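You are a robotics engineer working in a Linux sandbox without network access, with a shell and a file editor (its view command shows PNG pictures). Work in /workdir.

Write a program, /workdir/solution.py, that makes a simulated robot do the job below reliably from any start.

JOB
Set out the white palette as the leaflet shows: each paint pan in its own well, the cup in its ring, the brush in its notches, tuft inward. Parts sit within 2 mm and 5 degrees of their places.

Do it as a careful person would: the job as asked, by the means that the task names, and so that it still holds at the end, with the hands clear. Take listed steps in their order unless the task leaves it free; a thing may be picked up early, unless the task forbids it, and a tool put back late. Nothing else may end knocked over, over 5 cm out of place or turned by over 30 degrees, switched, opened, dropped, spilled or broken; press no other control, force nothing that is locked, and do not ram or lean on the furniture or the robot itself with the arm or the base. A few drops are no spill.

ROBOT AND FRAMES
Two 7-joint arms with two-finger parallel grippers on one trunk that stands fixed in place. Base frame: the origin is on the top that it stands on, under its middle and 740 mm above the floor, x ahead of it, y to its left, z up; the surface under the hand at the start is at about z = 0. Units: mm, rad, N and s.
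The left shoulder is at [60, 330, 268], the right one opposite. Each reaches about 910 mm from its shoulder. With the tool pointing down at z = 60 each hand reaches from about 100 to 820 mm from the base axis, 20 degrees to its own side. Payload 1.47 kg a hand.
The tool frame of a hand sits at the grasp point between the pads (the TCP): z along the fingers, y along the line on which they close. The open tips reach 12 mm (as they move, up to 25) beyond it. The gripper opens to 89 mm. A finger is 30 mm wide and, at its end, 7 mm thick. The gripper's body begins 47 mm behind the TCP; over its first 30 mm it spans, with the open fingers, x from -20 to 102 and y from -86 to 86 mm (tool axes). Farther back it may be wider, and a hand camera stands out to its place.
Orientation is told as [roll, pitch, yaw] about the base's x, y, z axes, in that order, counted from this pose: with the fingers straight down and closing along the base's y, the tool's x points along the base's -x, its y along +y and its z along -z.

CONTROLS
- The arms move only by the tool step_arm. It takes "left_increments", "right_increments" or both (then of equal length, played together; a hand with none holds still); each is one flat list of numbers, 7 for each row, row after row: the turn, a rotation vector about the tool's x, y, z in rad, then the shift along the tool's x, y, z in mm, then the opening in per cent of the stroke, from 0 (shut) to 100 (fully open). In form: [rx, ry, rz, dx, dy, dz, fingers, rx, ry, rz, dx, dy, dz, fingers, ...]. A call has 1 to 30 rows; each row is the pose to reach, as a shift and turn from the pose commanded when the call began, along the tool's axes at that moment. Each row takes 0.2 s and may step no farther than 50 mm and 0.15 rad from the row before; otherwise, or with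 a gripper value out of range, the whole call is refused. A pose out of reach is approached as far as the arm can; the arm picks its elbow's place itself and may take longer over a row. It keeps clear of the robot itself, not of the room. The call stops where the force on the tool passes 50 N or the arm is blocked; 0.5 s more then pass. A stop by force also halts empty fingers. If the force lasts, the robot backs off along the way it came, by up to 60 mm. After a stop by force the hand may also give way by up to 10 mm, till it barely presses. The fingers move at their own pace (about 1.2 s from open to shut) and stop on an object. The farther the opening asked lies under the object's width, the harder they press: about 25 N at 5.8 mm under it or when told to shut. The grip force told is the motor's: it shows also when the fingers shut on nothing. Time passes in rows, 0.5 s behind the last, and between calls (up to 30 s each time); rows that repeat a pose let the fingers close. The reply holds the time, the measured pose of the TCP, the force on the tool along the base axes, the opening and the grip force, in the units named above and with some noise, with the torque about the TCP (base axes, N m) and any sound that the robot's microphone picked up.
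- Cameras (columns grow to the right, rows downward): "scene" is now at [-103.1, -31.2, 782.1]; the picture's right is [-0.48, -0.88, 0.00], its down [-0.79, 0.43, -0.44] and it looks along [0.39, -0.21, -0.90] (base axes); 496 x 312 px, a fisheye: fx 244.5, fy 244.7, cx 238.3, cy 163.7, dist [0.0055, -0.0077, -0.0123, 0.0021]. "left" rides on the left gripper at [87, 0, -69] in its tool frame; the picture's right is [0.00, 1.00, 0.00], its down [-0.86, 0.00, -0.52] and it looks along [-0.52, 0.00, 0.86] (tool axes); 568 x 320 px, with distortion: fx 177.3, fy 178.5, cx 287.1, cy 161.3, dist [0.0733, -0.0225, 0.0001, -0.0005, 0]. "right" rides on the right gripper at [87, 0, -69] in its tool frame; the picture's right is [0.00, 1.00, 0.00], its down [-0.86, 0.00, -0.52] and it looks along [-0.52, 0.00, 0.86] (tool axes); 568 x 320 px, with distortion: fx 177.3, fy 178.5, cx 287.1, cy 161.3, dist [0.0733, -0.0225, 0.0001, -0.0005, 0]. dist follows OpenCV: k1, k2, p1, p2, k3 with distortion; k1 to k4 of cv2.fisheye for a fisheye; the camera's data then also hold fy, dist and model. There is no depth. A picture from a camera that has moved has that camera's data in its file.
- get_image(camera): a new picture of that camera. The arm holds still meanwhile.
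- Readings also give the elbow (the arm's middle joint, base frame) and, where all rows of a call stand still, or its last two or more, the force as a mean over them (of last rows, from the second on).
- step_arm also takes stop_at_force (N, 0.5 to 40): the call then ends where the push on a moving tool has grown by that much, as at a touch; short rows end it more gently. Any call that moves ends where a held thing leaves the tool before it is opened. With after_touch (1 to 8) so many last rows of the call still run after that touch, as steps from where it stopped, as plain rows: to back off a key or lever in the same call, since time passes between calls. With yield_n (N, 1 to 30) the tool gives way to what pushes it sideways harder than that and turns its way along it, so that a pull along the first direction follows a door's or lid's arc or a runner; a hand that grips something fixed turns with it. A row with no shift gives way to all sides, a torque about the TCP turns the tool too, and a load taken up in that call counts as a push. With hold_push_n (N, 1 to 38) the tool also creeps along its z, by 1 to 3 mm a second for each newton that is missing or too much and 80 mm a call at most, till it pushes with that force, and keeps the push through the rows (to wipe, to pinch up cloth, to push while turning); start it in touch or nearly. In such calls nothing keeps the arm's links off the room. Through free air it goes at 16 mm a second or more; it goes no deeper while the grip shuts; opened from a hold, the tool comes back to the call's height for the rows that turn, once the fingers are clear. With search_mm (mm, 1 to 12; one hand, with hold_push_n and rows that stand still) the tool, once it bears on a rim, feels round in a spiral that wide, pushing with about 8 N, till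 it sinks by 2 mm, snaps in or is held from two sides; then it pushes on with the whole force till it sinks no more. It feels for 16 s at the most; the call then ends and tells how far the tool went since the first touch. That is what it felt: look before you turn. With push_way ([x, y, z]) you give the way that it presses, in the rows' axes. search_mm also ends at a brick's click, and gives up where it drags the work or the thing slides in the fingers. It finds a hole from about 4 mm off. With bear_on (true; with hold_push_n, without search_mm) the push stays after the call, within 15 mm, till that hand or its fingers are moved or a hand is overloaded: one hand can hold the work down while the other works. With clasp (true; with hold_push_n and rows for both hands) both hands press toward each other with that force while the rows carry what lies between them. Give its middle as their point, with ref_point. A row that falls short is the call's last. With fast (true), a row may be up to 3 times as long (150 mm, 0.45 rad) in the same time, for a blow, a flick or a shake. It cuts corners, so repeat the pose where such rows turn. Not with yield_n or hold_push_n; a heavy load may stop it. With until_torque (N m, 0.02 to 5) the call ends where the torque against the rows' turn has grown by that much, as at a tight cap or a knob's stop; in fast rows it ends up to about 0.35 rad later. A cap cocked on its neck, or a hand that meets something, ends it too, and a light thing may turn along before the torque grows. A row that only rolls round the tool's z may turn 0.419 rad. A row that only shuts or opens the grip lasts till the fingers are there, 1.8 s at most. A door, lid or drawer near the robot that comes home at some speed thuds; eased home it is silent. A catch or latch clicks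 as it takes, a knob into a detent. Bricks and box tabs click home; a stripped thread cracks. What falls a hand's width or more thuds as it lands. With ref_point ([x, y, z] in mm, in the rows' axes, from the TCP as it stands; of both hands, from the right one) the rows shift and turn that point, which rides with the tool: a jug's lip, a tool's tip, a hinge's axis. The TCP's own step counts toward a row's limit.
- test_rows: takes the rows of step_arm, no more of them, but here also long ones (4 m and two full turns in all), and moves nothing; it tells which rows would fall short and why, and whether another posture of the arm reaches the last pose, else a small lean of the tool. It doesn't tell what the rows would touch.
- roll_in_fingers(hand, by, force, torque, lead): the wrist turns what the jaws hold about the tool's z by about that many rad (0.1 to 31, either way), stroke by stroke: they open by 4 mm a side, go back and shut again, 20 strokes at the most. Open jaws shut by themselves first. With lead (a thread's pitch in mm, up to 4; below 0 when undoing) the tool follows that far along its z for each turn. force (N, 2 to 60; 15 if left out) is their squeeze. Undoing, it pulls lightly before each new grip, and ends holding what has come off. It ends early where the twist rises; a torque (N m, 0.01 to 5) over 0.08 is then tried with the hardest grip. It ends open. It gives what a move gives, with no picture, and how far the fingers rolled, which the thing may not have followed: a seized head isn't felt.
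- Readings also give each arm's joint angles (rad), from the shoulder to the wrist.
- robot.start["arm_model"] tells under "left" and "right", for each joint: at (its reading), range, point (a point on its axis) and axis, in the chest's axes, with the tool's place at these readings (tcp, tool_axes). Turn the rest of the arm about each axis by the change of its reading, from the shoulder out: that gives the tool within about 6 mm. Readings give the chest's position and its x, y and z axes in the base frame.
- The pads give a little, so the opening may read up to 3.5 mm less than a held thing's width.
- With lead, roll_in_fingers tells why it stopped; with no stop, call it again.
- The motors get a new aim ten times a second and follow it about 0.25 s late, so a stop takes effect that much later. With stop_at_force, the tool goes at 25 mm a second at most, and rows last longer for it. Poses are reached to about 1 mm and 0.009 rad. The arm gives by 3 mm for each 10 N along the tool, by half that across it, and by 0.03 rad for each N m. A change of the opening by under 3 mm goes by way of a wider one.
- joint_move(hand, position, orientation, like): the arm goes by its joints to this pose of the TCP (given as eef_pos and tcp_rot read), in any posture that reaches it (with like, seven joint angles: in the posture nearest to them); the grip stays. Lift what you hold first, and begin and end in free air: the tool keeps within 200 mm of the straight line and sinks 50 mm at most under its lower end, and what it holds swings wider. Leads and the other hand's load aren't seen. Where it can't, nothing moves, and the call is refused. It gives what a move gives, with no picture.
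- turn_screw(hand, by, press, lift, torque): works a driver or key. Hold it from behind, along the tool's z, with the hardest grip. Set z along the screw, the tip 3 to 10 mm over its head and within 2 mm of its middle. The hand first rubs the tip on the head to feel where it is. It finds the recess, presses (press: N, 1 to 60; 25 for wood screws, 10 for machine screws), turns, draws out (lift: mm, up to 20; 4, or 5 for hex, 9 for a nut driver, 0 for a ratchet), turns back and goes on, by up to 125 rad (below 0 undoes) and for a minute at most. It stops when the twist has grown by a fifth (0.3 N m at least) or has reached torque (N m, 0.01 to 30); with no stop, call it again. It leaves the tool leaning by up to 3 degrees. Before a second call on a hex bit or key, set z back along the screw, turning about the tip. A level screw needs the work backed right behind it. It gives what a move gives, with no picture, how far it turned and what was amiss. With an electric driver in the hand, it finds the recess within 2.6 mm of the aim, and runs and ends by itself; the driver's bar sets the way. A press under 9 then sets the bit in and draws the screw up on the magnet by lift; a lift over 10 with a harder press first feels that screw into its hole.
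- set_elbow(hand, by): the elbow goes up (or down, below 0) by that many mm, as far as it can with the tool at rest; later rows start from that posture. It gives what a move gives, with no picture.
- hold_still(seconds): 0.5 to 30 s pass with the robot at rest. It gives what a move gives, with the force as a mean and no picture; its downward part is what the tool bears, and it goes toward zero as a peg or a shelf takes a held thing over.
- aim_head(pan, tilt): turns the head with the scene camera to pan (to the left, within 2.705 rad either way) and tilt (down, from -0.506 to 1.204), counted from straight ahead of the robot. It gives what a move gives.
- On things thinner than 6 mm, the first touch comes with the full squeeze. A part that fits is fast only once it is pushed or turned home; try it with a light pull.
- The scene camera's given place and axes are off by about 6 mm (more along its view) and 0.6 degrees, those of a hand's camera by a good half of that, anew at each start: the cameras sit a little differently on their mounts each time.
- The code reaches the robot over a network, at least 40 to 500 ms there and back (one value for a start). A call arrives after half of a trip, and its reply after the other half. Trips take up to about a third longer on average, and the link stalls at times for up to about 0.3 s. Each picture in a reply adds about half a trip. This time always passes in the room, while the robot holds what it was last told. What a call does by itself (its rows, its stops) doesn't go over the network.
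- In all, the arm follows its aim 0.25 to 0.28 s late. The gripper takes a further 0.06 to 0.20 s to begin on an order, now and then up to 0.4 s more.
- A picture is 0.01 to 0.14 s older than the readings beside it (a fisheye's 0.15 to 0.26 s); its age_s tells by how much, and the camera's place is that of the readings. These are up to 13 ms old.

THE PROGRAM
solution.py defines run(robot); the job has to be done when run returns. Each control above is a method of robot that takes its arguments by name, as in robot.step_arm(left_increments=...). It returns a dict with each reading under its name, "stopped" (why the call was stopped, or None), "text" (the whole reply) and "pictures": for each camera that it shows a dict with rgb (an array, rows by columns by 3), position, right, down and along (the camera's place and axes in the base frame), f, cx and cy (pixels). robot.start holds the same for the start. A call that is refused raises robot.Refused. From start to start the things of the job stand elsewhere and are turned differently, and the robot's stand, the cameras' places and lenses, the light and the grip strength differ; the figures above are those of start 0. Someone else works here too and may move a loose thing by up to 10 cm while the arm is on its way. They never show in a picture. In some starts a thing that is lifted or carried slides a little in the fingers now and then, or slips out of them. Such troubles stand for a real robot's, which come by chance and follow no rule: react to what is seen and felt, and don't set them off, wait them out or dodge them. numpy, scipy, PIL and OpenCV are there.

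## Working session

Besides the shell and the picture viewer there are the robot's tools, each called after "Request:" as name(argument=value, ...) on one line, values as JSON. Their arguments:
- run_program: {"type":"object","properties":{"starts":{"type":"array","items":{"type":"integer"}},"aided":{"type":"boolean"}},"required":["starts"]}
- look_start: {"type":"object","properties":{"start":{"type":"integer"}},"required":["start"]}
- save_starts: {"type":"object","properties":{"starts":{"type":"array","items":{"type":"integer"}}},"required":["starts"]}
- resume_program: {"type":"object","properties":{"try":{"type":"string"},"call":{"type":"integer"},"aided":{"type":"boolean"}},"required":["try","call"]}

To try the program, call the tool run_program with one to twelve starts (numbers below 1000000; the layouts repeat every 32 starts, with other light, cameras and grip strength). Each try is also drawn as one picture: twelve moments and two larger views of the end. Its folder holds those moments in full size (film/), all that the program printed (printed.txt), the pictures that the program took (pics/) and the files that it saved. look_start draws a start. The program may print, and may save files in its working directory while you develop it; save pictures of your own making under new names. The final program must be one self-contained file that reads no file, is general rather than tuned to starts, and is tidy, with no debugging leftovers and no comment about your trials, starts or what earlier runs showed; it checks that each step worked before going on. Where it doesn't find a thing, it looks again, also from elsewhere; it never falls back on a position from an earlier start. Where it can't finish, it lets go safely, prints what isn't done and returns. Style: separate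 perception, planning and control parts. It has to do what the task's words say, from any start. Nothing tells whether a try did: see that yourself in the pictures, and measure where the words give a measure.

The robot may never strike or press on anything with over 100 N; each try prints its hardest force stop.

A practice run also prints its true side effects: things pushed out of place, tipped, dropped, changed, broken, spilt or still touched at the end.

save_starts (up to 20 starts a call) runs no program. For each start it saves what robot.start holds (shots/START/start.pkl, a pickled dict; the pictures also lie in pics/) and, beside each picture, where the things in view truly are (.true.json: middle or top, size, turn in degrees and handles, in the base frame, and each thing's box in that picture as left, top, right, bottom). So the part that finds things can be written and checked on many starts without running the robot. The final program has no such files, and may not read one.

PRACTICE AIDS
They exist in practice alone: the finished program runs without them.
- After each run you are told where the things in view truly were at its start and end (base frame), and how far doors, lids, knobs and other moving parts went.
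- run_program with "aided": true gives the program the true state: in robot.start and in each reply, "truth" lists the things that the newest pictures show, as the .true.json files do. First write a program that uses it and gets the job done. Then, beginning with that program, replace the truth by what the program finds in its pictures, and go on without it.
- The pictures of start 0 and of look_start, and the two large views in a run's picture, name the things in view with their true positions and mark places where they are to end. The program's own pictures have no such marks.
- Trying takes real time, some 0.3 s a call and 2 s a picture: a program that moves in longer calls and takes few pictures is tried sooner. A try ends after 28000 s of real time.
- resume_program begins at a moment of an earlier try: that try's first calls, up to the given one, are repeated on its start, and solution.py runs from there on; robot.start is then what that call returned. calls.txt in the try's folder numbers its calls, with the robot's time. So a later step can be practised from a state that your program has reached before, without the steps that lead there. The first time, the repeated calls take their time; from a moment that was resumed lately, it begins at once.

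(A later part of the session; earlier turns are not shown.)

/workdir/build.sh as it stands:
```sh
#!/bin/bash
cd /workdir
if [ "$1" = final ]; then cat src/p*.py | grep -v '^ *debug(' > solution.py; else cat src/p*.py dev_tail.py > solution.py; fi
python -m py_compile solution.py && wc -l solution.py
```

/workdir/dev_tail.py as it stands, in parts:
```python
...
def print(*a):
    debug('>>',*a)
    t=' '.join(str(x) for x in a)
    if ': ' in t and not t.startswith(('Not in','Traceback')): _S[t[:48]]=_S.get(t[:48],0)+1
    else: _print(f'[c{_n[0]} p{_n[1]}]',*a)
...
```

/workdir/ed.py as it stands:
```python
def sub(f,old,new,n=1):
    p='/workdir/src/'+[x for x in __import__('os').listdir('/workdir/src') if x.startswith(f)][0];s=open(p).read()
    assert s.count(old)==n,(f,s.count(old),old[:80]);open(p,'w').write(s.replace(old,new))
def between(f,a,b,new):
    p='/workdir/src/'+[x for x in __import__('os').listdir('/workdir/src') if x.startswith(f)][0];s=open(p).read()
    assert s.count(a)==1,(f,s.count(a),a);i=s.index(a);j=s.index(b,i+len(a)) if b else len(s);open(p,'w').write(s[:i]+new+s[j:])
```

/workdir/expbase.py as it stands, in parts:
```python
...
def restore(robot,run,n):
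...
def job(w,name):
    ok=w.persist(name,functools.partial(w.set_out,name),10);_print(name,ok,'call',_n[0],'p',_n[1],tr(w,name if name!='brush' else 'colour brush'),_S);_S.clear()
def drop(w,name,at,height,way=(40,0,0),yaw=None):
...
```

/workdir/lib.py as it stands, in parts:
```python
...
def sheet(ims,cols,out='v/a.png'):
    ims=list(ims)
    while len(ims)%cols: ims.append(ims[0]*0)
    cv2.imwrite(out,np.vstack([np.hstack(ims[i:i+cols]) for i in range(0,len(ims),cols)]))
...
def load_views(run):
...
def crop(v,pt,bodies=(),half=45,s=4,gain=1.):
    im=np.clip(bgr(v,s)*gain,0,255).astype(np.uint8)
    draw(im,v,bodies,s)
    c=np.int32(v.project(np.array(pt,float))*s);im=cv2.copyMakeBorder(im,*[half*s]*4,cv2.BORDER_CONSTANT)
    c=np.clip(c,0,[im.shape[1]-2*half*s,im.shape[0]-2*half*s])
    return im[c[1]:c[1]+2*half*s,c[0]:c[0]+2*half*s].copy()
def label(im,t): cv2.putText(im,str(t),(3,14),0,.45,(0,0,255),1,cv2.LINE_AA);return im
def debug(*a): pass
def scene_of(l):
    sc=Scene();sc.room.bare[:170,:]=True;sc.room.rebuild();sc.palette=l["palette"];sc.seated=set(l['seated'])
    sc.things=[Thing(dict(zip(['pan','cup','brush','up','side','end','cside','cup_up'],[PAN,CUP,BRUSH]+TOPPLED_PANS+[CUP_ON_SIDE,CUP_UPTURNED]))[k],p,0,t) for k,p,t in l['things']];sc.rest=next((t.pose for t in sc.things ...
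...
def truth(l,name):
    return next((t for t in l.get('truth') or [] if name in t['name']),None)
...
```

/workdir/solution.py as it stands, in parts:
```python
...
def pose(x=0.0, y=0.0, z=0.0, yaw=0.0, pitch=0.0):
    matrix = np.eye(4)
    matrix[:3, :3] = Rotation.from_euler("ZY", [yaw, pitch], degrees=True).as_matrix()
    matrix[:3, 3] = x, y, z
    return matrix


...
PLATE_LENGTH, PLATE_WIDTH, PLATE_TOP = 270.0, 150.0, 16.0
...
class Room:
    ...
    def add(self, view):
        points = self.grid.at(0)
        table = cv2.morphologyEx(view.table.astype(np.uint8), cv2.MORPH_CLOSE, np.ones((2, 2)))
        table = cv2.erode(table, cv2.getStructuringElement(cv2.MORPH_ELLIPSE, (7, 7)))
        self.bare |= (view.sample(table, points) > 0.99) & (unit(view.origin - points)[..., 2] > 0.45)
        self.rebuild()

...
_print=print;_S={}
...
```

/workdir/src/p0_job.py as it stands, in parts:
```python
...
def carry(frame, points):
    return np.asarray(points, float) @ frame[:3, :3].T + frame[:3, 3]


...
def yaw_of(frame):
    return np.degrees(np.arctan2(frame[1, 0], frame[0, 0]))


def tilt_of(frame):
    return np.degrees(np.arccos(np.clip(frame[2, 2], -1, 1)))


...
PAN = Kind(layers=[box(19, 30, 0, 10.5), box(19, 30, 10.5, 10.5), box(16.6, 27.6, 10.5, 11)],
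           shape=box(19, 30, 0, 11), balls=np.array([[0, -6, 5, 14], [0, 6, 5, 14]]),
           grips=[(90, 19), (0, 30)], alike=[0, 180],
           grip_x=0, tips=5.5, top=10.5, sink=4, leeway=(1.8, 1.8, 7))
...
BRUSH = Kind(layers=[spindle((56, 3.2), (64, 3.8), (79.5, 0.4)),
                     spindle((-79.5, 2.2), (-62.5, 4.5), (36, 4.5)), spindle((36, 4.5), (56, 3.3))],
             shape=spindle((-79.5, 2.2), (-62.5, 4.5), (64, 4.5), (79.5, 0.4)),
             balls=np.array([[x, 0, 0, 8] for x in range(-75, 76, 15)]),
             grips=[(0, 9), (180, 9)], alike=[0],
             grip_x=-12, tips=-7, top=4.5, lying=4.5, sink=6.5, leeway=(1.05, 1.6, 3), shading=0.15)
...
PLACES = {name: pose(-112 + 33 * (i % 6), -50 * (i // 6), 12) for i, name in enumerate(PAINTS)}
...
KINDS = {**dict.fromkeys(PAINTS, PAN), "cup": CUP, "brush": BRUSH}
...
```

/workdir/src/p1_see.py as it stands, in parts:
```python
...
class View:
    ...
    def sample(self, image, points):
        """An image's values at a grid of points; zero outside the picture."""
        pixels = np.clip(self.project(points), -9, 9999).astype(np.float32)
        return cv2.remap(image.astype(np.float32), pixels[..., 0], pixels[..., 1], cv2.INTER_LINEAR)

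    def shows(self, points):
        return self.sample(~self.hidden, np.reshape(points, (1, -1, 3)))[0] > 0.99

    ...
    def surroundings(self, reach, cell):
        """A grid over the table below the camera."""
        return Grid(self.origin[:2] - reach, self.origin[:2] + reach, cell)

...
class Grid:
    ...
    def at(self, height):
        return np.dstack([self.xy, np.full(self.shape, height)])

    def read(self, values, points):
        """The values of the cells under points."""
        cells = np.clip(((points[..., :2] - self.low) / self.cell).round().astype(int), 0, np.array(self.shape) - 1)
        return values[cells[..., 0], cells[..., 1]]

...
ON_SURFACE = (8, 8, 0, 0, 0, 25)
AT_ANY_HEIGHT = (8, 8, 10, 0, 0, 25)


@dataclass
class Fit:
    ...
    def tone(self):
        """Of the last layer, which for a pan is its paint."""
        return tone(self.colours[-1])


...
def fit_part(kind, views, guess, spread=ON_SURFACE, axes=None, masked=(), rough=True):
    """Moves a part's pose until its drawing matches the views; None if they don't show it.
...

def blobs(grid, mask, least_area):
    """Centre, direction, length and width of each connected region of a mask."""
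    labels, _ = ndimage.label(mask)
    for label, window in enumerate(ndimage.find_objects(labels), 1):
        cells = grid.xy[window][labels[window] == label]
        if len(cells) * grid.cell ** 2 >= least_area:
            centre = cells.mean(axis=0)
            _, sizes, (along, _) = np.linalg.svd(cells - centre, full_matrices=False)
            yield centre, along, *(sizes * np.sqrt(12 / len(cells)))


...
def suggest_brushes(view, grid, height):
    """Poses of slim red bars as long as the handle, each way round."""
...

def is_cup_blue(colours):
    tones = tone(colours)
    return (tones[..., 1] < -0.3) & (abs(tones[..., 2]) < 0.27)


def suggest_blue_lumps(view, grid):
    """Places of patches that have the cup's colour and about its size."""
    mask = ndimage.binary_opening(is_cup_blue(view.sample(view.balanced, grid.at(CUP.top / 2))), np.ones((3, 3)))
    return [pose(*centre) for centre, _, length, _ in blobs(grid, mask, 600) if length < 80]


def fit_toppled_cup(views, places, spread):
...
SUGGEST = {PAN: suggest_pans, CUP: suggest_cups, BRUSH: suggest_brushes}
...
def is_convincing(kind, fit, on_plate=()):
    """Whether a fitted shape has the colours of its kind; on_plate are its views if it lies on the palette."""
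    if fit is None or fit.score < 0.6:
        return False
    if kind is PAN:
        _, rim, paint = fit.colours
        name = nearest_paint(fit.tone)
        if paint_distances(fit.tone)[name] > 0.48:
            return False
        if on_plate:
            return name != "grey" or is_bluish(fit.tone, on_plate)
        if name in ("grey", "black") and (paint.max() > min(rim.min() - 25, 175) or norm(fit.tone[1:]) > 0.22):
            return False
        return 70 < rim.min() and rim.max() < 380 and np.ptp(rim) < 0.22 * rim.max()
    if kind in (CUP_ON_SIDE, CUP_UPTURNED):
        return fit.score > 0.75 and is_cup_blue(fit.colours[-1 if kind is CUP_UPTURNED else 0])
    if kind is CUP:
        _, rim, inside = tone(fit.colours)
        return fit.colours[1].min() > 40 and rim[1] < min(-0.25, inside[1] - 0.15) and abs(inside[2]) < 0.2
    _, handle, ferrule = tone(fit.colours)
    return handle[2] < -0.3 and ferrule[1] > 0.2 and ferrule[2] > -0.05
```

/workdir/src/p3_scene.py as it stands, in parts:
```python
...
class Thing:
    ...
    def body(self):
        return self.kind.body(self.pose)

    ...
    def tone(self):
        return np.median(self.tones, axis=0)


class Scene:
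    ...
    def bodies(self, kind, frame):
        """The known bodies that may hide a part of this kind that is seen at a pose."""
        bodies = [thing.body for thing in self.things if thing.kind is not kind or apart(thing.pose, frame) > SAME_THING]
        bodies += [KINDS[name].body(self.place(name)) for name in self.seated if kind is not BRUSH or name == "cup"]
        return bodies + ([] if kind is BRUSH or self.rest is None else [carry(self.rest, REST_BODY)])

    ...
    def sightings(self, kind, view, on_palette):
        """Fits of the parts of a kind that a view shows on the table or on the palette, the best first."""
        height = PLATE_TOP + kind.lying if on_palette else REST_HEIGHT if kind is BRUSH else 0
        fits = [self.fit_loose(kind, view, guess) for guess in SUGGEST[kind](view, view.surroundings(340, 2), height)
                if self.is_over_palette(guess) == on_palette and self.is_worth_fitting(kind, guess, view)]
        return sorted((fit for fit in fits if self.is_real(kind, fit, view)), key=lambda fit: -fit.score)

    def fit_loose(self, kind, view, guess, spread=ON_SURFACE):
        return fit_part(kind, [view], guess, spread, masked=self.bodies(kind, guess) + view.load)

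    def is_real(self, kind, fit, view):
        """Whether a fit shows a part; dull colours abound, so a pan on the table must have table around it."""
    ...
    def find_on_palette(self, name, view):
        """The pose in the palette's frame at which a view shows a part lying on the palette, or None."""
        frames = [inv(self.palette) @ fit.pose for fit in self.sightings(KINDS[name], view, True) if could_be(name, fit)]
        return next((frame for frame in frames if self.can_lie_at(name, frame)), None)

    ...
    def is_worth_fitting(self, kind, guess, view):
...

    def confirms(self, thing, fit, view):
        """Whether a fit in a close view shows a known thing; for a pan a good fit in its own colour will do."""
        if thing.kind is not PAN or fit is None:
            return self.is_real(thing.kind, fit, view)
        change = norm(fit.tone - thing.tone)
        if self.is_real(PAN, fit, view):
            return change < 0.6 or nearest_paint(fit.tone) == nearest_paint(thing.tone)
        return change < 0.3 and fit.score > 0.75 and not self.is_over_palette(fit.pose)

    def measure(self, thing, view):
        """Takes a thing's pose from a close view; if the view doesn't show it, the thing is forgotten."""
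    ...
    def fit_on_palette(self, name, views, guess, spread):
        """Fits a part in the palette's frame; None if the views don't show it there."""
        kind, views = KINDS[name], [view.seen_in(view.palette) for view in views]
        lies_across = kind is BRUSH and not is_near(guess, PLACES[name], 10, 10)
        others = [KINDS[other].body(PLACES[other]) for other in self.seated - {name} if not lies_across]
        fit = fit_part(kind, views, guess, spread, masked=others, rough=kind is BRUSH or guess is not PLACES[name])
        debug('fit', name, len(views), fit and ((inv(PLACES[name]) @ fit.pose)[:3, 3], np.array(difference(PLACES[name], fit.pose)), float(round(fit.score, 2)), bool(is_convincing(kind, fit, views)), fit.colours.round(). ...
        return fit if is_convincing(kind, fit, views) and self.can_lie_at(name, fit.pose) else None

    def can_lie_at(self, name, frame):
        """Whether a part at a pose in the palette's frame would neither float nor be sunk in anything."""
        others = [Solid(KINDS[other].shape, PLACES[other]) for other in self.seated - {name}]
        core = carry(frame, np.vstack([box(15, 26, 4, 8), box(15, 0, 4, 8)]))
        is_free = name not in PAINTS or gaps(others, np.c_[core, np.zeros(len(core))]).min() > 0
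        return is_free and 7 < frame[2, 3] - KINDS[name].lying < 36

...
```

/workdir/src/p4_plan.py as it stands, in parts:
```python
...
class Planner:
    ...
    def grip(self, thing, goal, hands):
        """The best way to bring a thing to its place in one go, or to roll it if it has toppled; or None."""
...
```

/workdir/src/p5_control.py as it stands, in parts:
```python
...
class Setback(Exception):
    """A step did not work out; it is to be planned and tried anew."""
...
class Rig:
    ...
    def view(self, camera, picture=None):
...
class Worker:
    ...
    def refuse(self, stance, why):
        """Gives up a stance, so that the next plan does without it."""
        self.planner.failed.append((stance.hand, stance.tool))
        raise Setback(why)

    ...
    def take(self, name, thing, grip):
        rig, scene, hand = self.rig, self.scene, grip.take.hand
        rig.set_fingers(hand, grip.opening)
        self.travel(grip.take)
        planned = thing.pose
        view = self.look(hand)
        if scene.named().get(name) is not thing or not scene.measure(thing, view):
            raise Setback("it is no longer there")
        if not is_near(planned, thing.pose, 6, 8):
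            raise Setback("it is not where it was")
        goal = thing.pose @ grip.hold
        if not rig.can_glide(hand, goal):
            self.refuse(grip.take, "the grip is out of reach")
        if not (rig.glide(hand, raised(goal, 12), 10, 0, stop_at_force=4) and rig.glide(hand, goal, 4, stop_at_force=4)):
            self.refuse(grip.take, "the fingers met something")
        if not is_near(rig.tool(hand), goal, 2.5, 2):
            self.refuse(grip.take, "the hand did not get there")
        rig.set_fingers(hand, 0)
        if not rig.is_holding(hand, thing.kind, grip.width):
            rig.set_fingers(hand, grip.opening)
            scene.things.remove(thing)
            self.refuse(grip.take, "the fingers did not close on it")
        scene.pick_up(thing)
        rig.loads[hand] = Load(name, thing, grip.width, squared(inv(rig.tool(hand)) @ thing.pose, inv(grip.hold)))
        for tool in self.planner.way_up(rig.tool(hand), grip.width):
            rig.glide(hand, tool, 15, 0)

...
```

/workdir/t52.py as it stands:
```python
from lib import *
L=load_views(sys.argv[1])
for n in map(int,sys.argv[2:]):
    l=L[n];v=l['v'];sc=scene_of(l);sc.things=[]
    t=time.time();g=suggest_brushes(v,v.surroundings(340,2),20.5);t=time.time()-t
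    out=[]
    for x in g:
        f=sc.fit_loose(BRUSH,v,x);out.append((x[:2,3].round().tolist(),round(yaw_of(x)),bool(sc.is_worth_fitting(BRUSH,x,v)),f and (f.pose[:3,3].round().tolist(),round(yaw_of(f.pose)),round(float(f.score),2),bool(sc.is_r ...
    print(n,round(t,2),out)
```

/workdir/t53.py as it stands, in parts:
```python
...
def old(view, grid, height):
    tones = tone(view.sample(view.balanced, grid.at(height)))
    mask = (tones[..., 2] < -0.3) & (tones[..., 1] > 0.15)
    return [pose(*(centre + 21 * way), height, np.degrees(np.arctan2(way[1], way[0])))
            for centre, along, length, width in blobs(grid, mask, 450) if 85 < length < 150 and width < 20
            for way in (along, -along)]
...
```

```bash
cd /workdir && python rep.py 033_start13 | cut -c1-200 | sed -n 1,32p; python - <<'E'
from lib import *
L=load_views('033_start13');ims=[]
for n in (23,24,25,26,47,48,51,52,58):
    l=L[n];v=l['v'];t=truth(l,'colour brush');sc=scene_of(l)
    p=np.array(t['centre'])
    ims.append(label(crop(v,p,[t.body for t in sc.things if t.kind is BRUSH],half=70,s=3),f"{n} d{norm(v.origin-p):.0f}"))
sheet(ims,3)
E
```

```text
== 033_start13
c0 p0 brush [379, -231, 15] r w9 l0 bru(10.7,,-78.,,,0.1)
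c27 p8 brush [269, 64, 28] l w9 l0
c44 p10 brush [141, 60, 4] l w9 l0 | -0.,0.2,0.5
c58 p12 slide -0.021365140187194785
c59 p12 slide -0.12136239760693386 bru(0.3,,0.9,,0.1)
c72 p19 brush [347, 74, 28] r w9 l0
c92 p25 brush [212, 62, 15] r w9 l0
c95 p26 >> brush: it is no longer there
c99 p28 brush [212, 62, 15] l w9 l12 | 0.1,0.3,6.4>0.5,0.6,4.5
c120 p30 slide 0.01725312406693516
c121 p30 slide 0.21768248039804483 bru(-2.4,,0.3,,-0.2)
c132 p34 brush [348, 76, 28] r w9 l0 | 0.1,0.5,-0.2
c150 p36 slide -0.09232340086919451
c151 p36 slide -0.09232340086919451 bru(-0.1,,0.6,,0.1)
c166 p43 brush [348, 74, 28] r w9 l0 bru(0.7,,-29.2,,-6.)
c192 p51 brush [318, 74, 22] l w9 l35
c198 p52 >> brush: it is no longer there bru(0.7,,-29.1,,-6.)
c212 p57 brush [318, 74, 22] l w9 l35
c218 p58 >> brush: it is no longer there bru(0.8,,-29.1,,-6.)
c232 p63 brush [318, 73, 22] l w9 l35
c238 p64 >> brush: it is no longer there bru(0.8,,-29.2,,-6.1)
c252 p69 brush [318, 74, 22] l w9 l35
c258 p70 >> brush: it is no longer there bru(0.7,,-29.1,,-6.1)
c272 p75 brush [318, 74, 22] l w9 l35
c278 p76 >> brush: it is no longer there bru(0.7,,-29.2,,-6.1)
c292 p81 brush [318, 73, 22] l w9 l35
c298 p82 >> brush: it is no longer there bru(0.8,,-29.2,,-6.)
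c312 p87 brush [318, 74, 22] l w9 l35
c318 p88 >> brush: it is no longer there bru(0.7,,-29.1,,-6.1)
c332 p93 brush [318, 74, 22] l w9 l35
c338 p94 >> brush: it is no longer there bru(0.7,,-29.1,,-6.)
```

View /workdir/v/a.png

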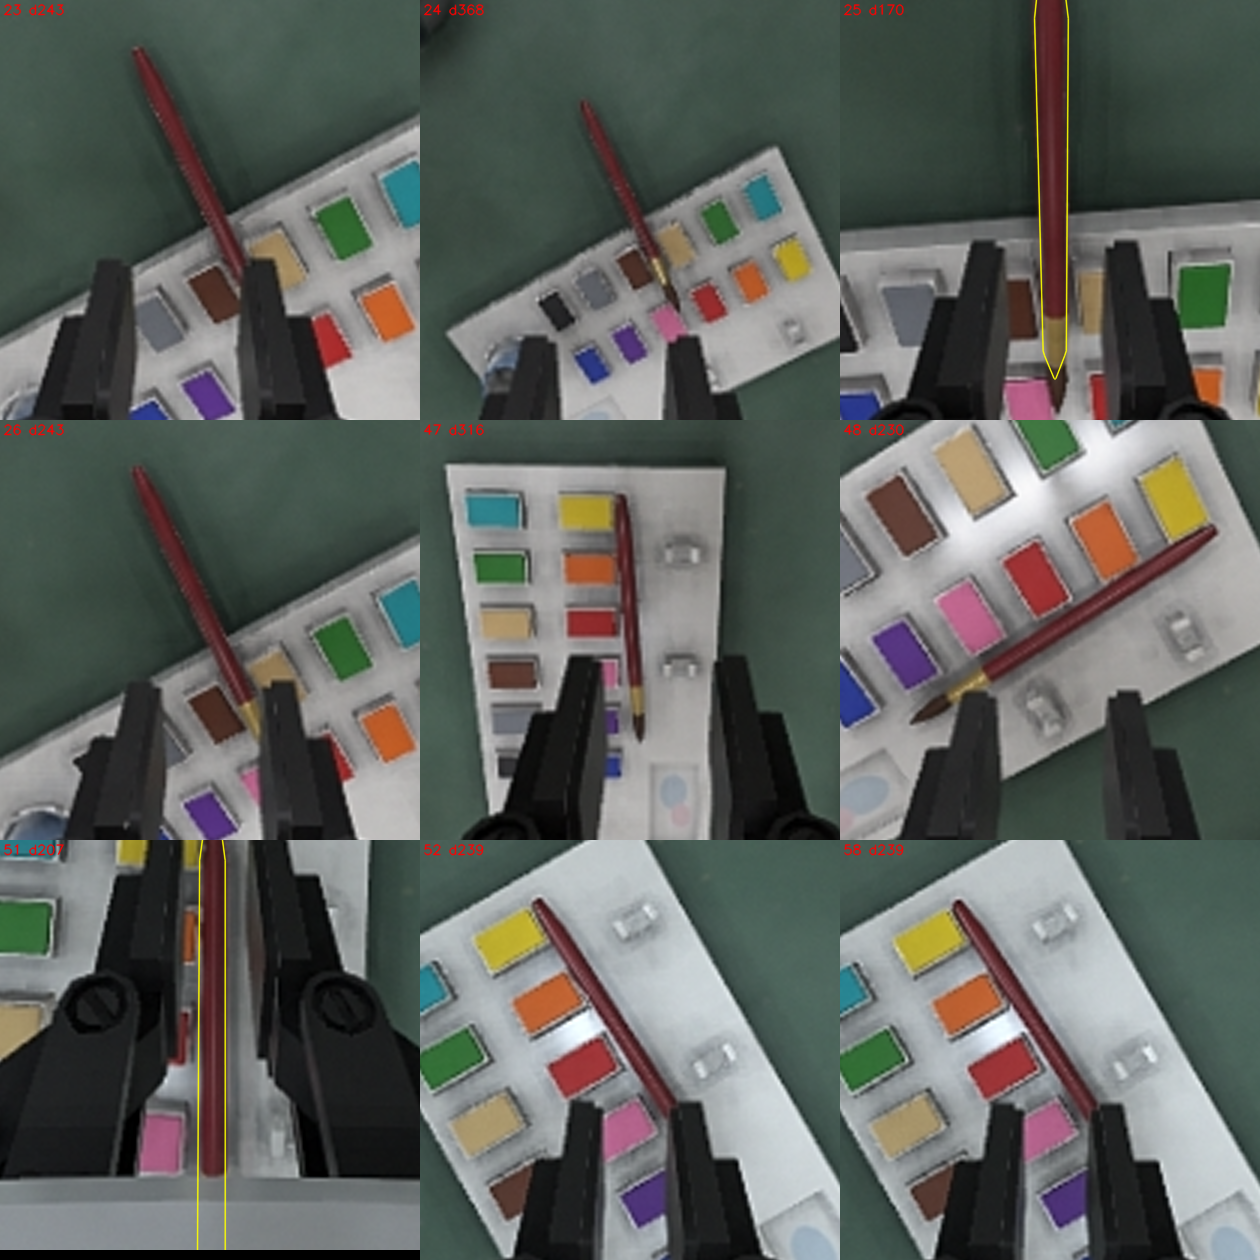

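```bash
cd /workdir && python - <<'E'
from ed import *
between('p3','    def confirms(','        change = norm(fit.tone','''    def confirms(self, thing, fit, view):
        """Whether a fit in a close view shows a known thing; a good fit of a handle, or in a pan's own colour, will do."""
        if fit and thing.kind is BRUSH:
            return fit.score > 0.7 and is_handle_red(fit.colours[1])
        if thing.kind is not PAN or fit is None:
            return self.is_real(thing.kind, fit, view)
''')
sub('p1','''    _, handle, ferrule = tone(fit.colours)
    return handle[2] < -0.3 and ferrule[1] > 0.2 and ferrule[2] > -0.05''','''    return is_handle_red(fit.colours[1]) and fit.tone[1] > 0.2 and fit.tone[2] > -0.05''')
sub('p1','''    tones = tone(view.sample(view.balanced, grid.at(height)))
    red = ((tones[..., 2] < -0.3) & (tones[..., 1] > 0.15)).astype(np.float32)
''','''    red = is_handle_red(view.sample(view.balanced, grid.at(height))).astype(np.float32)
''')
sub('p1','''def is_cup_blue(colours):
    tones = tone(colours)
    return (tones[..., 1] < -0.3) & (abs(tones[..., 2]) < 0.27)


''','')
sub('p1','''def blobs(''','''def is_cup_blue(colours):
    tones = tone(colours)
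    return (tones[..., 1] < -0.3) & (abs(tones[..., 2]) < 0.27)


def is_handle_red(colours):
    tones = tone(colours)
    return (tones[..., 1] > 0.15) & (tones[..., 2] < -0.3)


def blobs(''')
sub('p1','"""Of the last layer, which for a pan is its paint."""','"""Of the last layer: a pan\'s paint, the brush\'s ferrule."""')
sub('p5','''            raise Setback("it is no longer there")''','''            self.refuse(grip.take, "it is no longer there")''')
E
cat > t54.py <<'E'
from lib import *
for run in sorted(glob.glob('runs/02[48]_*'))+['runs/033_start13']:
    run=os.path.basename(run);L=load_views(run)
    import re
    for m in re.finditer(r'p(\d+)\] TAKE brush',open(f'runs/{run}/debug.txt').read()):
        l=L[int(m[1])];sc=scene_of(l);th=next((t for t in sc.things if t.kind is BRUSH),None)
        if th is None: continue
        f=sc.fit_loose(BRUSH,l['v'],th.pose);print(run,m[1],round(f.score,2),tone(f.colours[1]),sc.measure(th,l['v']))
E
python t54.py | head -24
```

```text
024_start10 64 0.94 [ 3.27  0.51 -0.65] True
024_start2 79 0.96 [ 3.2   0.53 -0.62] True
024_start2 81 0.92 [ 3.28  0.45 -0.54] True
024_start2 93 0.96 [ 3.22  0.53 -0.65] True
024_start7 67 0.91 [ 3.25  0.56 -0.64] True
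024_start7 79 0.96 [ 3.21  0.57 -0.66] True
024_start9 72 0.95 [ 3.24  0.53 -0.65] True
024_start9 78 0.96 [ 3.21  0.52 -0.61] True
028_start0 62 0.97 [ 3.26  0.59 -0.72] True
028_start0 68 0.96 [ 3.24  0.53 -0.64] True
028_start12 68 0.96 [ 3.27  0.55 -0.65] True
028_start12 74 0.96 [ 3.22  0.5  -0.58] True
028_start13 65 0.95 [ 3.29  0.54 -0.69] True
028_start14 62 0.96 [ 3.25  0.56 -0.65] True
028_start14 68 0.96 [ 3.12  0.56 -0.64] True
028_start3 68 0.96 [ 3.24  0.54 -0.67] True
028_start3 74 0.97 [ 3.23  0.56 -0.65] True
028_start34 78 0.95 [ 3.2   0.59 -0.7 ] True
028_start34 80 0.93 [ 3.24  0.47 -0.56] True
028_start34 86 0.95 [ 3.19  0.48 -0.55] True
028_start41 66 0.94 [ 3.34  0.47 -0.6 ] True
028_start6 131 0.94 [ 3.27  0.54 -0.63] True
033_start13 0 0.97 [ 3.25  0.6  -0.74] True
033_start13 8 0.92 [ 3.36  0.51 -0.63] True
```

```bash
cd /workdir && cat > exp9.py <<'E'
def run(robot):
    w=restore(robot,'028_start13',64);sc=w.scene;P=w.planner
    if 'cup' not in sc.seated: sc.seated.add('cup')
    for at,hh,way in [(pose(-43,42,0,6),90,(0,0,0)),(pose(150,40,0,0),90,(0,30,0)),(pose(-43,52,0,0),60,(0,0,0)),(pose(70,0,0,-40),100,(0,0,0)),(pose(-60,60,0,-50),90,(0,0,0))]:
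        try: drop(w,'brush',at,hh,way);job(w,'brush')
        except Exception: _print(traceback.format_exc()[-200:]);break
E
./build.sh && cat expbase.py exp9.py >> solution.py
```

```text
2341 solution.py
```

Request:
resume_program(try="028_start13", call=396, aided=true)

```text
start 13: the program ran to its end; ended at 1390 s after 413 calls; force stops 0; side effects: none; picture: runs/034_start13/film.png
truly, at the start (base frame, mm): watercolour palette middle [295.0, 30.0, 15.0], turned -90.0 degrees; yellow paint pan middle [292.0, 337.0, 6.0], turned 105.0 degrees; orange paint pan middle [405.0, 231.0, 6.0], turned -73.0 degrees; pink paint pan middle [433.0, 293.0, 6.0], turned -69.0 degrees; purple paint pan middle [301.0, -380.0, 6.0], turned -116.0 degrees; blue paint pan middle [170.0, -79.0, 6.0], turned -99.0 degrees; teal paint pan middle [470.0, -250.0, 6.0], turned 93.0 degrees; green paint pan middle [274.0, -198.0, 6.0], turned -101.0 degrees; beige paint pan middle [175.0, 122.0, 6.0], turned 18.0 degrees; brown paint pan middle [229.0, 348.0, 6.0], turned -51.0 degrees; grey paint pan middle [185.0, 31.0, 6.0], turned 97.0 degrees; black paint pan middle [313.0, -249.0, 6.0], turned -80.0 degrees; small water cup middle [430.0, 349.0, 17.0], turned 25.0 degrees; watercolour brush middle [378.0, -231.0, 15.0], turned -10.0 degrees; palette leaflet middle [572.0, 17.0, 133.0], turned -94.0 degrees; brush rest middle [375.0, -245.0, 9.0], turned -100.0 degrees
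truly, at the end (base frame, mm): watercolour palette middle [295.0, 30.0, 15.0], turned -90.0 degrees; yellow paint pan middle [295.0, 142.0, 18.0], turned -90.0 degrees; orange paint pan middle [295.0, 110.0, 18.0], turned -90.0 degrees; red paint pan middle [295.0, 77.0, 18.0], turned -90.0 degrees; pink paint pan middle [295.0, 44.0, 18.0], turned 90.0 degrees; purple paint pan middle [295.0, 10.0, 18.0], turned 90.0 degrees; blue paint pan middle [296.0, -23.0, 18.0], turned -90.0 degrees; teal paint pan middle [245.0, 142.0, 18.0], turned -90.0 degrees; green paint pan middle [245.0, 110.0, 18.0], turned 90.0 degrees; beige paint pan middle [245.0, 76.0, 18.0], turned -90.0 degrees; brown paint pan middle [245.0, 43.0, 18.0], turned 90.0 degrees; grey paint pan middle [245.0, 10.0, 18.0], turned -90.0 degrees; black paint pan middle [245.0, -22.0, 18.0], turned -90.0 degrees; small water cup middle [269.0, -73.0, 33.0], turned -5.0 degrees; watercolour brush middle [295.0, -36.0, 45.0], turned 144.0 degrees; brush rest middle [375.0, -245.0, 9.0], turned -100.0 degrees
dropped brush call 13 p 1 ([337.0, 75.0, 31.0], 154.0, 81)
brush True call 136 p 21 ([347.0, 73.0, 28.0], -180.0, 90) {}
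dropped brush call 153 p 25 ([337.0, -120.0, 17.0], -142.0, 102)
brush True call 214 p 40 ([347.0, 73.0, 28.0], -180.0, 90) {'brush: the fingers met something': 1}
dropped brush call 232 p 44 ([347.0, 74.0, 28.0], 180.0, 90)
brush True call 275 p 57 ([347.0, 73.0, 28.0], 179.0, 90) {}
dropped brush call 292 p 61 ([295.0, -36.0, 45.0], 144.0, 70)
brush False call 358 p 82 ([295.0, -36.0, 45.0], 144.0, 70) {'brush: it was not found': 1}
ution.py", line 2370, in drop
    th=w.locate(name);goal=sc.palette@at;goal[2,3]=height
  File "solution.py", line 2012, in locate
    raise Lost("it was not found")
<run_path>.Lost: it was not found
```

```bash
cd /workdir && python rep.py 034_start13 | cut -c1-160 | grep -v slide | sed -n 1,40p; python t52.py 034_start13 64 65 66 67 68 69 70 71 72| cut -c1-260
```

```text
== 034_start13
c0 p0 brush [379, -231, 15] l w9 l0 bru(1.2,,-9.,,,1.7)
c26 p8 brush [338, 72, 30] r w9 l0 | -0.2,0.6,7.3>-0.8,0.8,5.5 | -1.,0.1,6.7>-1.6,0.7,5.1 |(1.6, 0) -0.7,-0.,6.7>-0.9,0.4,5.3 |(-1.6, 0) 0.,0.2,6.5>-0.4,0.7,5.3
c106 p15 brush [347, 76, 28] r w9 l0 | -0.8,-0.2,0.2
c139 p24 brush [348, 74, 28] r w9 l0
c162 p31 brush [338, -120, 15] l w9 l35
c171 p32 STOP step_arm left [337.5, -108.5, 44.3] stopped in row 5 (left hand): the force on the tool changed by as much as was asked; the 
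c171 p32 >> brush: the fingers met something
c172 p32 brush [337, -116, 15] l w9 l0
c188 p34 brush [260, -180, 4] l w9 l0 | 0.4,0.3,0.6
c217 p43 brush [348, 74, 28] r w9 l0 bru(-0.7,,0.1,,0.6)
c246 p51 brush [347, 74, 28] r w9 l0 | -0.7,-0.3,0.
c278 p60 brush [348, 74, 28] r w9 l0
c358 p82 >> brush: it was not found
64 0.53 [([315.0, -18.0], 45, True, ([309.0, -23.0, 20.0], 46, 0.95, False)), ([285.0, -48.0], -135, True, ([292.0, -41.0, 20.0], -134, 0.96, False))]
65 0.54 [([322.0, -12.0], 51, False, ([324.0, -11.0, 20.0], 50, 0.9, False)), ([296.0, -45.0], -129, False, ([296.0, -44.0, 20.0], -130, 0.94, False))]
66 0.44 [([323.0, -3.0], 36, True, ([322.0, -4.0, 20.0], 37, 0.88, False)), ([289.0, -28.0], -144, True, ([286.0, -32.0, 20.0], -143, 0.91, False))]
67 0.55 [([314.0, -24.0], 48, True, ([312.0, -26.0, 20.0], 49, 0.97, False)), ([286.0, -55.0], -132, True, ([297.0, -43.0, 20.0], -131, 0.97, False))]
68 0.42 []
69 0.47 []
70 0.48 [([304.0, -20.0], 39, True, ([305.0, -19.0, 20.0], 39, 0.93, False)), ([272.0, -47.0], -141, True, ([284.0, -36.0, 20.0], -141, 0.9, False))]
71 0.49 [([294.0, -41.0], 45, False, ([297.0, -36.0, 20.0], 46, 0.95, False)), ([264.0, -71.0], -135, False, ([284.0, -50.0, 20.0], -134, 0.95, False))]
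72 0.51 []
```

```bash
cd /workdir && python - <<'E'
from lib import *
L=load_views('034_start13');ims=[]
for n in (61,64,65,66,67,70):
    l=L[n];v=l['v'];t=truth(l,'colour brush');sc=scene_of(l)
    p=np.array([295,-36,45.])
    ims.append(label(crop(v,p,[],half=60,s=3),f"{n} d{norm(v.origin-p):.0f}"))
sheet(ims,3)
E
```

```text
(no output)
```

View /workdir/v/a.png

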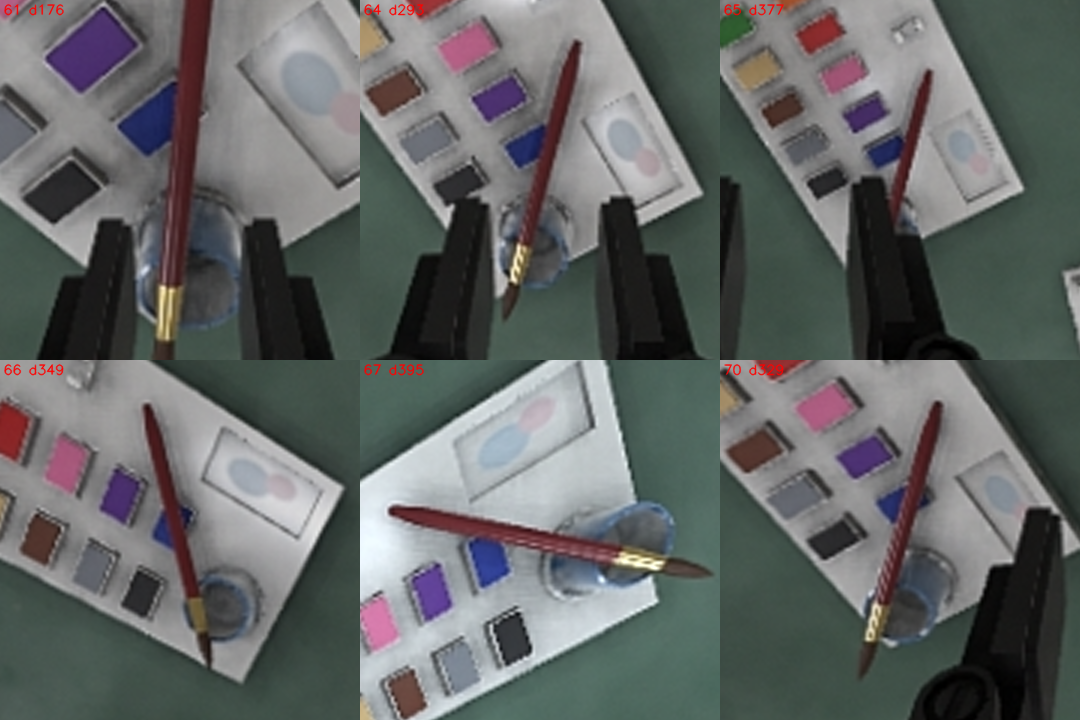

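```bash
cd /workdir && python - <<'E'
from ed import *
sub('p3',' if kind is not BRUSH or name == "cup"]',' if kind is not BRUSH]')
between('p3','        lies_across =','        debug(\'fit\'','''        is_loose = guess is not PLACES[name]
        if kind is BRUSH and is_loose:
            fit = fit_part(kind, views, guess, AT_ANY_SLOPE)
        else:
            others = [KINDS[other].body(PLACES[other]) for other in self.seated - {name}]
            fit = fit_part(kind, views, guess, spread, masked=others, rough=kind is BRUSH or is_loose)
''')
sub('p3','KINDS[name].lying < 36','KINDS[name].lying < (52 if name == "brush" else 36)')
sub('p1','AT_ANY_HEIGHT = (8, 8, 10, 0, 0, 25)\n','AT_ANY_HEIGHT = (8, 8, 10, 0, 0, 25)\nAT_ANY_SLOPE = (8, 8, 20, 0, 15, 25)\n')
E
python t52.py 034_start13 64 66 67 70| cut -c1-260
cat > t55.py <<'E'
from lib import *
L=load_views('034_start13')
for ns in [(64,66,67),(64,70,66),(61,67,70)]:
    sc=scene_of(L[64]);sc.things=[];vs=[L[n]['v'] for n in ns]
    for v in vs: v.palette=sc.palette
    g=sc.find_on_palette('brush',vs[0] if ns[0]!=61 else vs[1])
    f=g is not None and sc.fit_on_palette('brush',vs,g,AT_ANY_HEIGHT)
    print(f and ((sc.palette@f.pose)[:3,3],yaw_of(sc.palette@f.pose),tilt_of(f.pose),f.score))
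E
python t55.py
```

```text
64 0.58 [([315.0, -18.0], 45, True, ([309.0, -23.0, 20.0], 46, 0.9, False)), ([285.0, -48.0], -135, True, ([292.0, -40.0, 20.0], -134, 0.92, False))]
66 0.49 [([323.0, -3.0], 36, True, ([322.0, -5.0, 20.0], 37, 0.86, False)), ([289.0, -28.0], -144, True, ([287.0, -31.0, 20.0], -143, 0.9, True))]
67 0.5 [([314.0, -24.0], 48, True, ([312.0, -26.0, 20.0], 50, 0.94, False)), ([286.0, -55.0], -132, True, ([296.0, -44.0, 20.0], -131, 0.94, False))]
70 0.47 [([304.0, -20.0], 39, True, ([304.0, -19.0, 20.0], 39, 0.92, False)), ([272.0, -47.0], -141, True, ([284.0, -36.0, 20.0], -141, 0.89, False))]
False
False
False
```

```bash
cd /workdir && python - <<'E'
from ed import *
sub('p3','''        fits = [self.fit_loose(kind, view, guess) for guess in SUGGEST[kind](view, view.surroundings(340, 2), height)
''','''        spread = AT_ANY_SLOPE if on_palette and kind is BRUSH else ON_SURFACE
        fits = [self.fit_loose(kind, view, guess, spread) for guess in SUGGEST[kind](view, view.surroundings(340, 2), height)
''')
E
python t55.py; cat > t56.py <<'E'
from lib import *
for run,ns in [('034_start13',(4,64,66,67,70,47)),('032_start13',(20,21,23,26)),('033_start13',(47,48,52))]:
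    L=load_views(run)
    for n in ns:
        sc=scene_of(L[n]);sc.things=[];sc.seated.discard('brush');g=sc.find_on_palette('brush',L[n]['v'])
        t=truth(L[n],'colour brush')
        print(run,n,g is not None and ((sc.palette@g)[:3,3],round(yaw_of(sc.palette@g)),round(tilt_of(g))),t and (t['centre'],t['yaw']+90,t['tilt']))
E
python t56.py
```

```text
(array([295.82, -34.98,  46.56]), np.float64(-135.68203129542195), np.float64(20.46749109624299), np.float64(0.9255714389059747))
(array([294.44, -35.22,  44.77]), np.float64(-135.88130681889447), np.float64(19.613875902439087), np.float64(0.9139641041987177))
(array([295.85, -34.54,  47.72]), np.float64(-135.71697594208845), np.float64(20.207724150537615), np.float64(0.9379229900356895))
034_start13 4 (array([338.  ,  75.23,  31.84]), -83, 7) ([337.0, 75.0, 31.0], 244.0, 81)
034_start13 64 (array([292.85, -36.93,  44.51]), -135, 14) ([295.0, -36.0, 45.0], 234.0, 70)
034_start13 66 (array([290.78, -30.89,  27.05]), -138, 14) ([295.0, -36.0, 45.0], 234.0, 70)
034_start13 67 (array([295.76, -35.17,  47.17]), -134, 16) ([295.0, -36.0, 45.0], 234.0, 70)
034_start13 70 (array([293.88, -35.13,  43.93]), -136, 20) ([295.0, -36.0, 45.0], 234.0, 70)
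034_start13 47 (array([346.92,  76.3 ,  34.61]), -90, 4) ([347.0, 74.0, 28.0], 270.0, 90)
032_start13 20 (array([269.34,  56.1 ,  26.72]), -63, 0) ([269.0, 56.0, 28.0], -63.0, 90)
032_start13 21 (array([268.13,  59.13,  30.44]), -64, 1) ([269.0, 56.0, 28.0], -63.0, 90)
032_start13 23 (array([271.97,  60.11,  19.49]), -62, 3) ([269.0, 56.0, 28.0], -63.0, 90)
032_start13 26 (array([262.43,  57.39,  18.22]), -64, 2) ([269.0, 56.0, 28.0], -63.0, 90)
033_start13 47 (array([320.08,  84.24,  56.4 ]), -88, 15) ([318.0, 72.0, 21.0], -87.0, 90)
033_start13 48 (array([314.61,  68.92,  38.73]), -82, 19) ([318.0, 72.0, 21.0], -87.0, 90)
033_start13 52 False ([318.0, 72.0, 21.0], -87.0, 90)
```

```bash
cd /workdir && python - <<'E'
from ed import *
sub('p3','''            fit = fit_part(kind, views, guess, AT_ANY_SLOPE)
''','''            level = pose(*guess[:2, 3], PLATE_TOP + 9, yaw_of(guess))
            fits = [fit_part(kind, views, start, AT_ANY_SLOPE) for start in (guess, level)]
            fit = max(filter(None, fits), key=lambda fit: fit.score, default=None)
''')
E
cat > exp9.py <<'E'
def run(robot):
    w=restore(robot,'028_start13',64);sc=w.scene;P=w.planner
    if 'cup' not in sc.seated: sc.seated.add('cup')
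    for at,hh,way in [(pose(70,0,0,-40),100,(0,0,0)),(pose(-60,60,0,-50),90,(0,0,0)),(pose(-43,28,0,0),70,(0,0,0)),(pose(225,90,0,170),80,(0,0,0))]:
        try: drop(w,'brush',at,hh,way);job(w,'brush')
        except Exception: _print(traceback.format_exc()[-200:]);break
E
./build.sh && cat expbase.py exp9.py >> solution.py
```

```text
2348 solution.py
```

Request:
resume_program(try="028_start13", call=396, aided=true)

```text
start 13: the program ran to its end; ended at 1148 s after 270 calls; force stops 0; side effects: none; picture: runs/035_start13/film.png
truly, at the start (base frame, mm): watercolour palette middle [295.0, 30.0, 15.0], turned -90.0 degrees; yellow paint pan middle [292.0, 337.0, 6.0], turned 105.0 degrees; orange paint pan middle [405.0, 231.0, 6.0], turned -73.0 degrees; pink paint pan middle [433.0, 293.0, 6.0], turned -69.0 degrees; purple paint pan middle [301.0, -380.0, 6.0], turned -116.0 degrees; blue paint pan middle [170.0, -79.0, 6.0], turned -99.0 degrees; teal paint pan middle [470.0, -250.0, 6.0], turned 93.0 degrees; green paint pan middle [274.0, -198.0, 6.0], turned -101.0 degrees; beige paint pan middle [175.0, 122.0, 6.0], turned 18.0 degrees; brown paint pan middle [229.0, 348.0, 6.0], turned -51.0 degrees; grey paint pan middle [185.0, 31.0, 6.0], turned 97.0 degrees; black paint pan middle [313.0, -249.0, 6.0], turned -80.0 degrees; small water cup middle [430.0, 349.0, 17.0], turned 25.0 degrees; watercolour brush middle [378.0, -231.0, 15.0], turned -10.0 degrees; palette leaflet middle [572.0, 17.0, 133.0], turned -94.0 degrees; brush rest middle [375.0, -245.0, 9.0], turned -100.0 degrees
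truly, at the end (base frame, mm): watercolour palette middle [295.0, 30.0, 15.0], turned -90.0 degrees; yellow paint pan middle [295.0, 142.0, 18.0], turned -90.0 degrees; orange paint pan middle [295.0, 110.0, 18.0], turned -90.0 degrees; red paint pan middle [294.0, 77.0, 18.0], turned -90.0 degrees; pink paint pan middle [295.0, 44.0, 18.0], turned 90.0 degrees; purple paint pan middle [295.0, 10.0, 18.0], turned 90.0 degrees; blue paint pan middle [296.0, -23.0, 18.0], turned -90.0 degrees; teal paint pan middle [244.0, 142.0, 18.0], turned -90.0 degrees; green paint pan middle [245.0, 110.0, 18.0], turned 90.0 degrees; beige paint pan middle [245.0, 76.0, 18.0], turned -90.0 degrees; brown paint pan middle [245.0, 43.0, 18.0], turned 90.0 degrees; grey paint pan middle [245.0, 10.0, 18.0], turned -90.0 degrees; black paint pan middle [245.0, -22.0, 18.0], turned -90.0 degrees; small water cup middle [269.0, -73.0, 33.0], turned -5.0 degrees; watercolour brush middle [321.0, 72.0, 21.0], turned 179.0 degrees; palette leaflet middle [572.0, 17.0, 133.0], turned -94.0 degrees
dropped brush call 13 p 1 ([299.0, -31.0, 44.0], 95.0, 71)
brush True call 61 p 15 ([346.0, 73.0, 28.0], -180.0, 90) {}
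dropped brush call 77 p 19 ([371.0, 82.0, 20.0], 133.0, 77)
brush True call 182 p 41 ([348.0, 72.0, 28.0], -180.0, 90) {'brush: the fingers met something': 1}
dropped brush call 198 p 45 ([321.0, 72.0, 21.0], 179.0, 90)
brush False call 254 p 66 ([321.0, 72.0, 21.0], 179.0, 90) {'brush: it was not found': 1}
ke.cost,1),round(grip.put.cost,1),'things',len(self.scene.things))
                                                                 ^^^^^^^^^
AttributeError: 'NoneType' object has no attribute 'take'
```

```bash
cd /workdir && python rep.py 035_start13 | cut -c1-200 | grep -v slide | sed -n 1,40p; grep "fit brush" runs/035_start13/debug.txt | tail -3 | cut -c1-250; cat > t56.py <<'E'
from lib import *
L=load_views('035_start13');ims=[]
for n in range(45,62):
    if L[n]['cam']=='scene':continue
    v=L[n]['v'];sc=scene_of(L[n]);sc.things=[];sc.seated.discard('brush')
    gs=suggest_brushes(v,v.surroundings(340,2),20.5);o=[]
    for x in gs:
        f=sc.fit_loose(BRUSH,v,x,AT_ANY_SLOPE);o.append((x[:2,3].round().tolist(),bool(sc.is_worth_fitting(BRUSH,x,v)),f and (f.pose[:3,3].round().tolist(),round(yaw_of(f.pose)),round(float(f.score),2),bool(sc.is_real(BRUSH,f,v)))))
    print(n,v.shows(carry(pose(321,72,21,-90),BRUSH.shape)).mean().round(2),o)
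    if v.shows([[321,72,21]]).all(): ims.append(label(crop(v,[321,72,21],[],half=60,s=3),n))
sheet(ims[:6],3)
E
python t56.py | cut -c1-250
```

```text
== 035_start13
c0 p0 brush [379, -231, 15] l w9 l0 bru(104.6,,-47.7,,15.8)
c31 p9 brush [299, -30, 44] r w9 l19 | -0.2,-0.3,0.8>-0.8,0.1,0.5
c64 p18 brush [348, 74, 28] r w9 l0 bru(-8.6,,23.7,,-7.4)
c91 p26 brush [371, 83, 21] r w9 l25
c99 p27 STOP step_arm right [384.7, 91.9, 40.6] stopped in row 4 (right hand): the force on the tool changed by as much as was asked; the 
c99 p27 >> brush: the fingers met something
c100 p27 brush [371, 83, 15] l w9 l13
c116 p29 brush [380, 260, 4] r w9 l0 | 0.3,-0.6,0.6>-0.5,0.2,0.2
c151 p35 brush [348, 75, 28] r w9 l0 | -0.2,0.4,-0.
c185 p44 brush [348, 74, 28] r w9 l0
c197 p45 SOUND ['heard: thud']
c254 p66 >> brush: it was not found bru(1.4,,-26.,,,-6.8)
[c151 p35] fit brush 3 (array([-1.1,  0.4, -0. ]), array([1.2, 0.2]), 0.96, True, [[52, 36, 30], [101, 49, 53], [168, 150, 94]])
[c182 p41] fit brush 3 (array([0.8, 0.8, 0. ]), array([1.1, 0.1]), 0.96, True, [[52, 35, 29], [102, 49, 53], [170, 150, 94]])
[c270 p73] fit brush 3 (array([  1.4, -26. ,  -6.8]), array([26.9,  1. ]), 0.93, True, [[56, 37, 31], [92, 48, 52], [134, 107, 71]])
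45 1.0 [([320.0, 112.0], True, ([322.0, 115.0, 10.0], 89, 0.84, False)), ([320.0, 70.0], True, ([321.0, 72.0, 20.0], -91, 0.93, True)), ([632.0, -25.0], False, ([760.0, -96.0, -60.0], 59, 0.86, False)), ([617.0, -65.0], False, ([771.0, -148.0, -76.0]
46 1.0 [([323.0, 113.0], True, ([383.0, 211.0, 234.0], 81, 0.67, False)), ([323.0, 71.0], True, ([382.0, 195.0, 229.0], -101, 0.68, False))]
48 1.0 [([321.0, 114.0], True, ([321.0, 135.0, 159.0], 89, 0.72, False)), ([321.0, 72.0], True, ([321.0, 120.0, 152.0], -91, 0.75, False))]
49 1.0 [([322.0, 113.0], True, ([286.0, 118.0, 191.0], 98, 0.74, False)), ([322.0, 71.0], True, ([289.0, 103.0, 179.0], -79, 0.75, False)), ([322.0, 115.0], True, ([287.0, 118.0, 190.0], 98, 0.73, False)), ([322.0, 73.0], True, ([289.0, 103.0, 179.0]
50 0.0 []
51 0.5 []
52 1.0 []
53 1.0 []
54 0.5 [([322.0, 102.0], False, ([382.0, 55.0, 133.0], 121, 0.71, False)), ([322.0, 60.0], False, ([394.0, 57.0, 159.0], -84, 0.75, False)), ([322.0, 104.0], False, ([383.0, 55.0, 138.0], 122, 0.71, False)), ([322.0, 62.0], False, ([393.0, 57.0, 159.
55 0.19 [([321.0, 118.0], False, ([385.0, 1.0, 124.0], 110, 0.8, False)), ([321.0, 76.0], False, ([397.0, -34.0, 143.0], -74, 0.77, False)), ([321.0, 120.0], False, ([385.0, 1.0, 124.0], 110, 0.8, False)), ([321.0, 78.0], False, ([397.0, -34.0, 143.0
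56 1.0 [([323.0, 112.0], True, ([392.0, 132.0, 156.0], 66, 0.76, False)), ([323.0, 70.0], True, ([388.0, 111.0, 146.0], -112, 0.78, False)), ([323.0, 114.0], True, ([393.0, 133.0, 157.0], 66, 0.76, False)), ([323.0, 72.0], True, ([388.0, 111.0, 146.0
57 0.0 []
58 0.0 []
59 0.0 []
60 0.5 []
61 0.5 []
```

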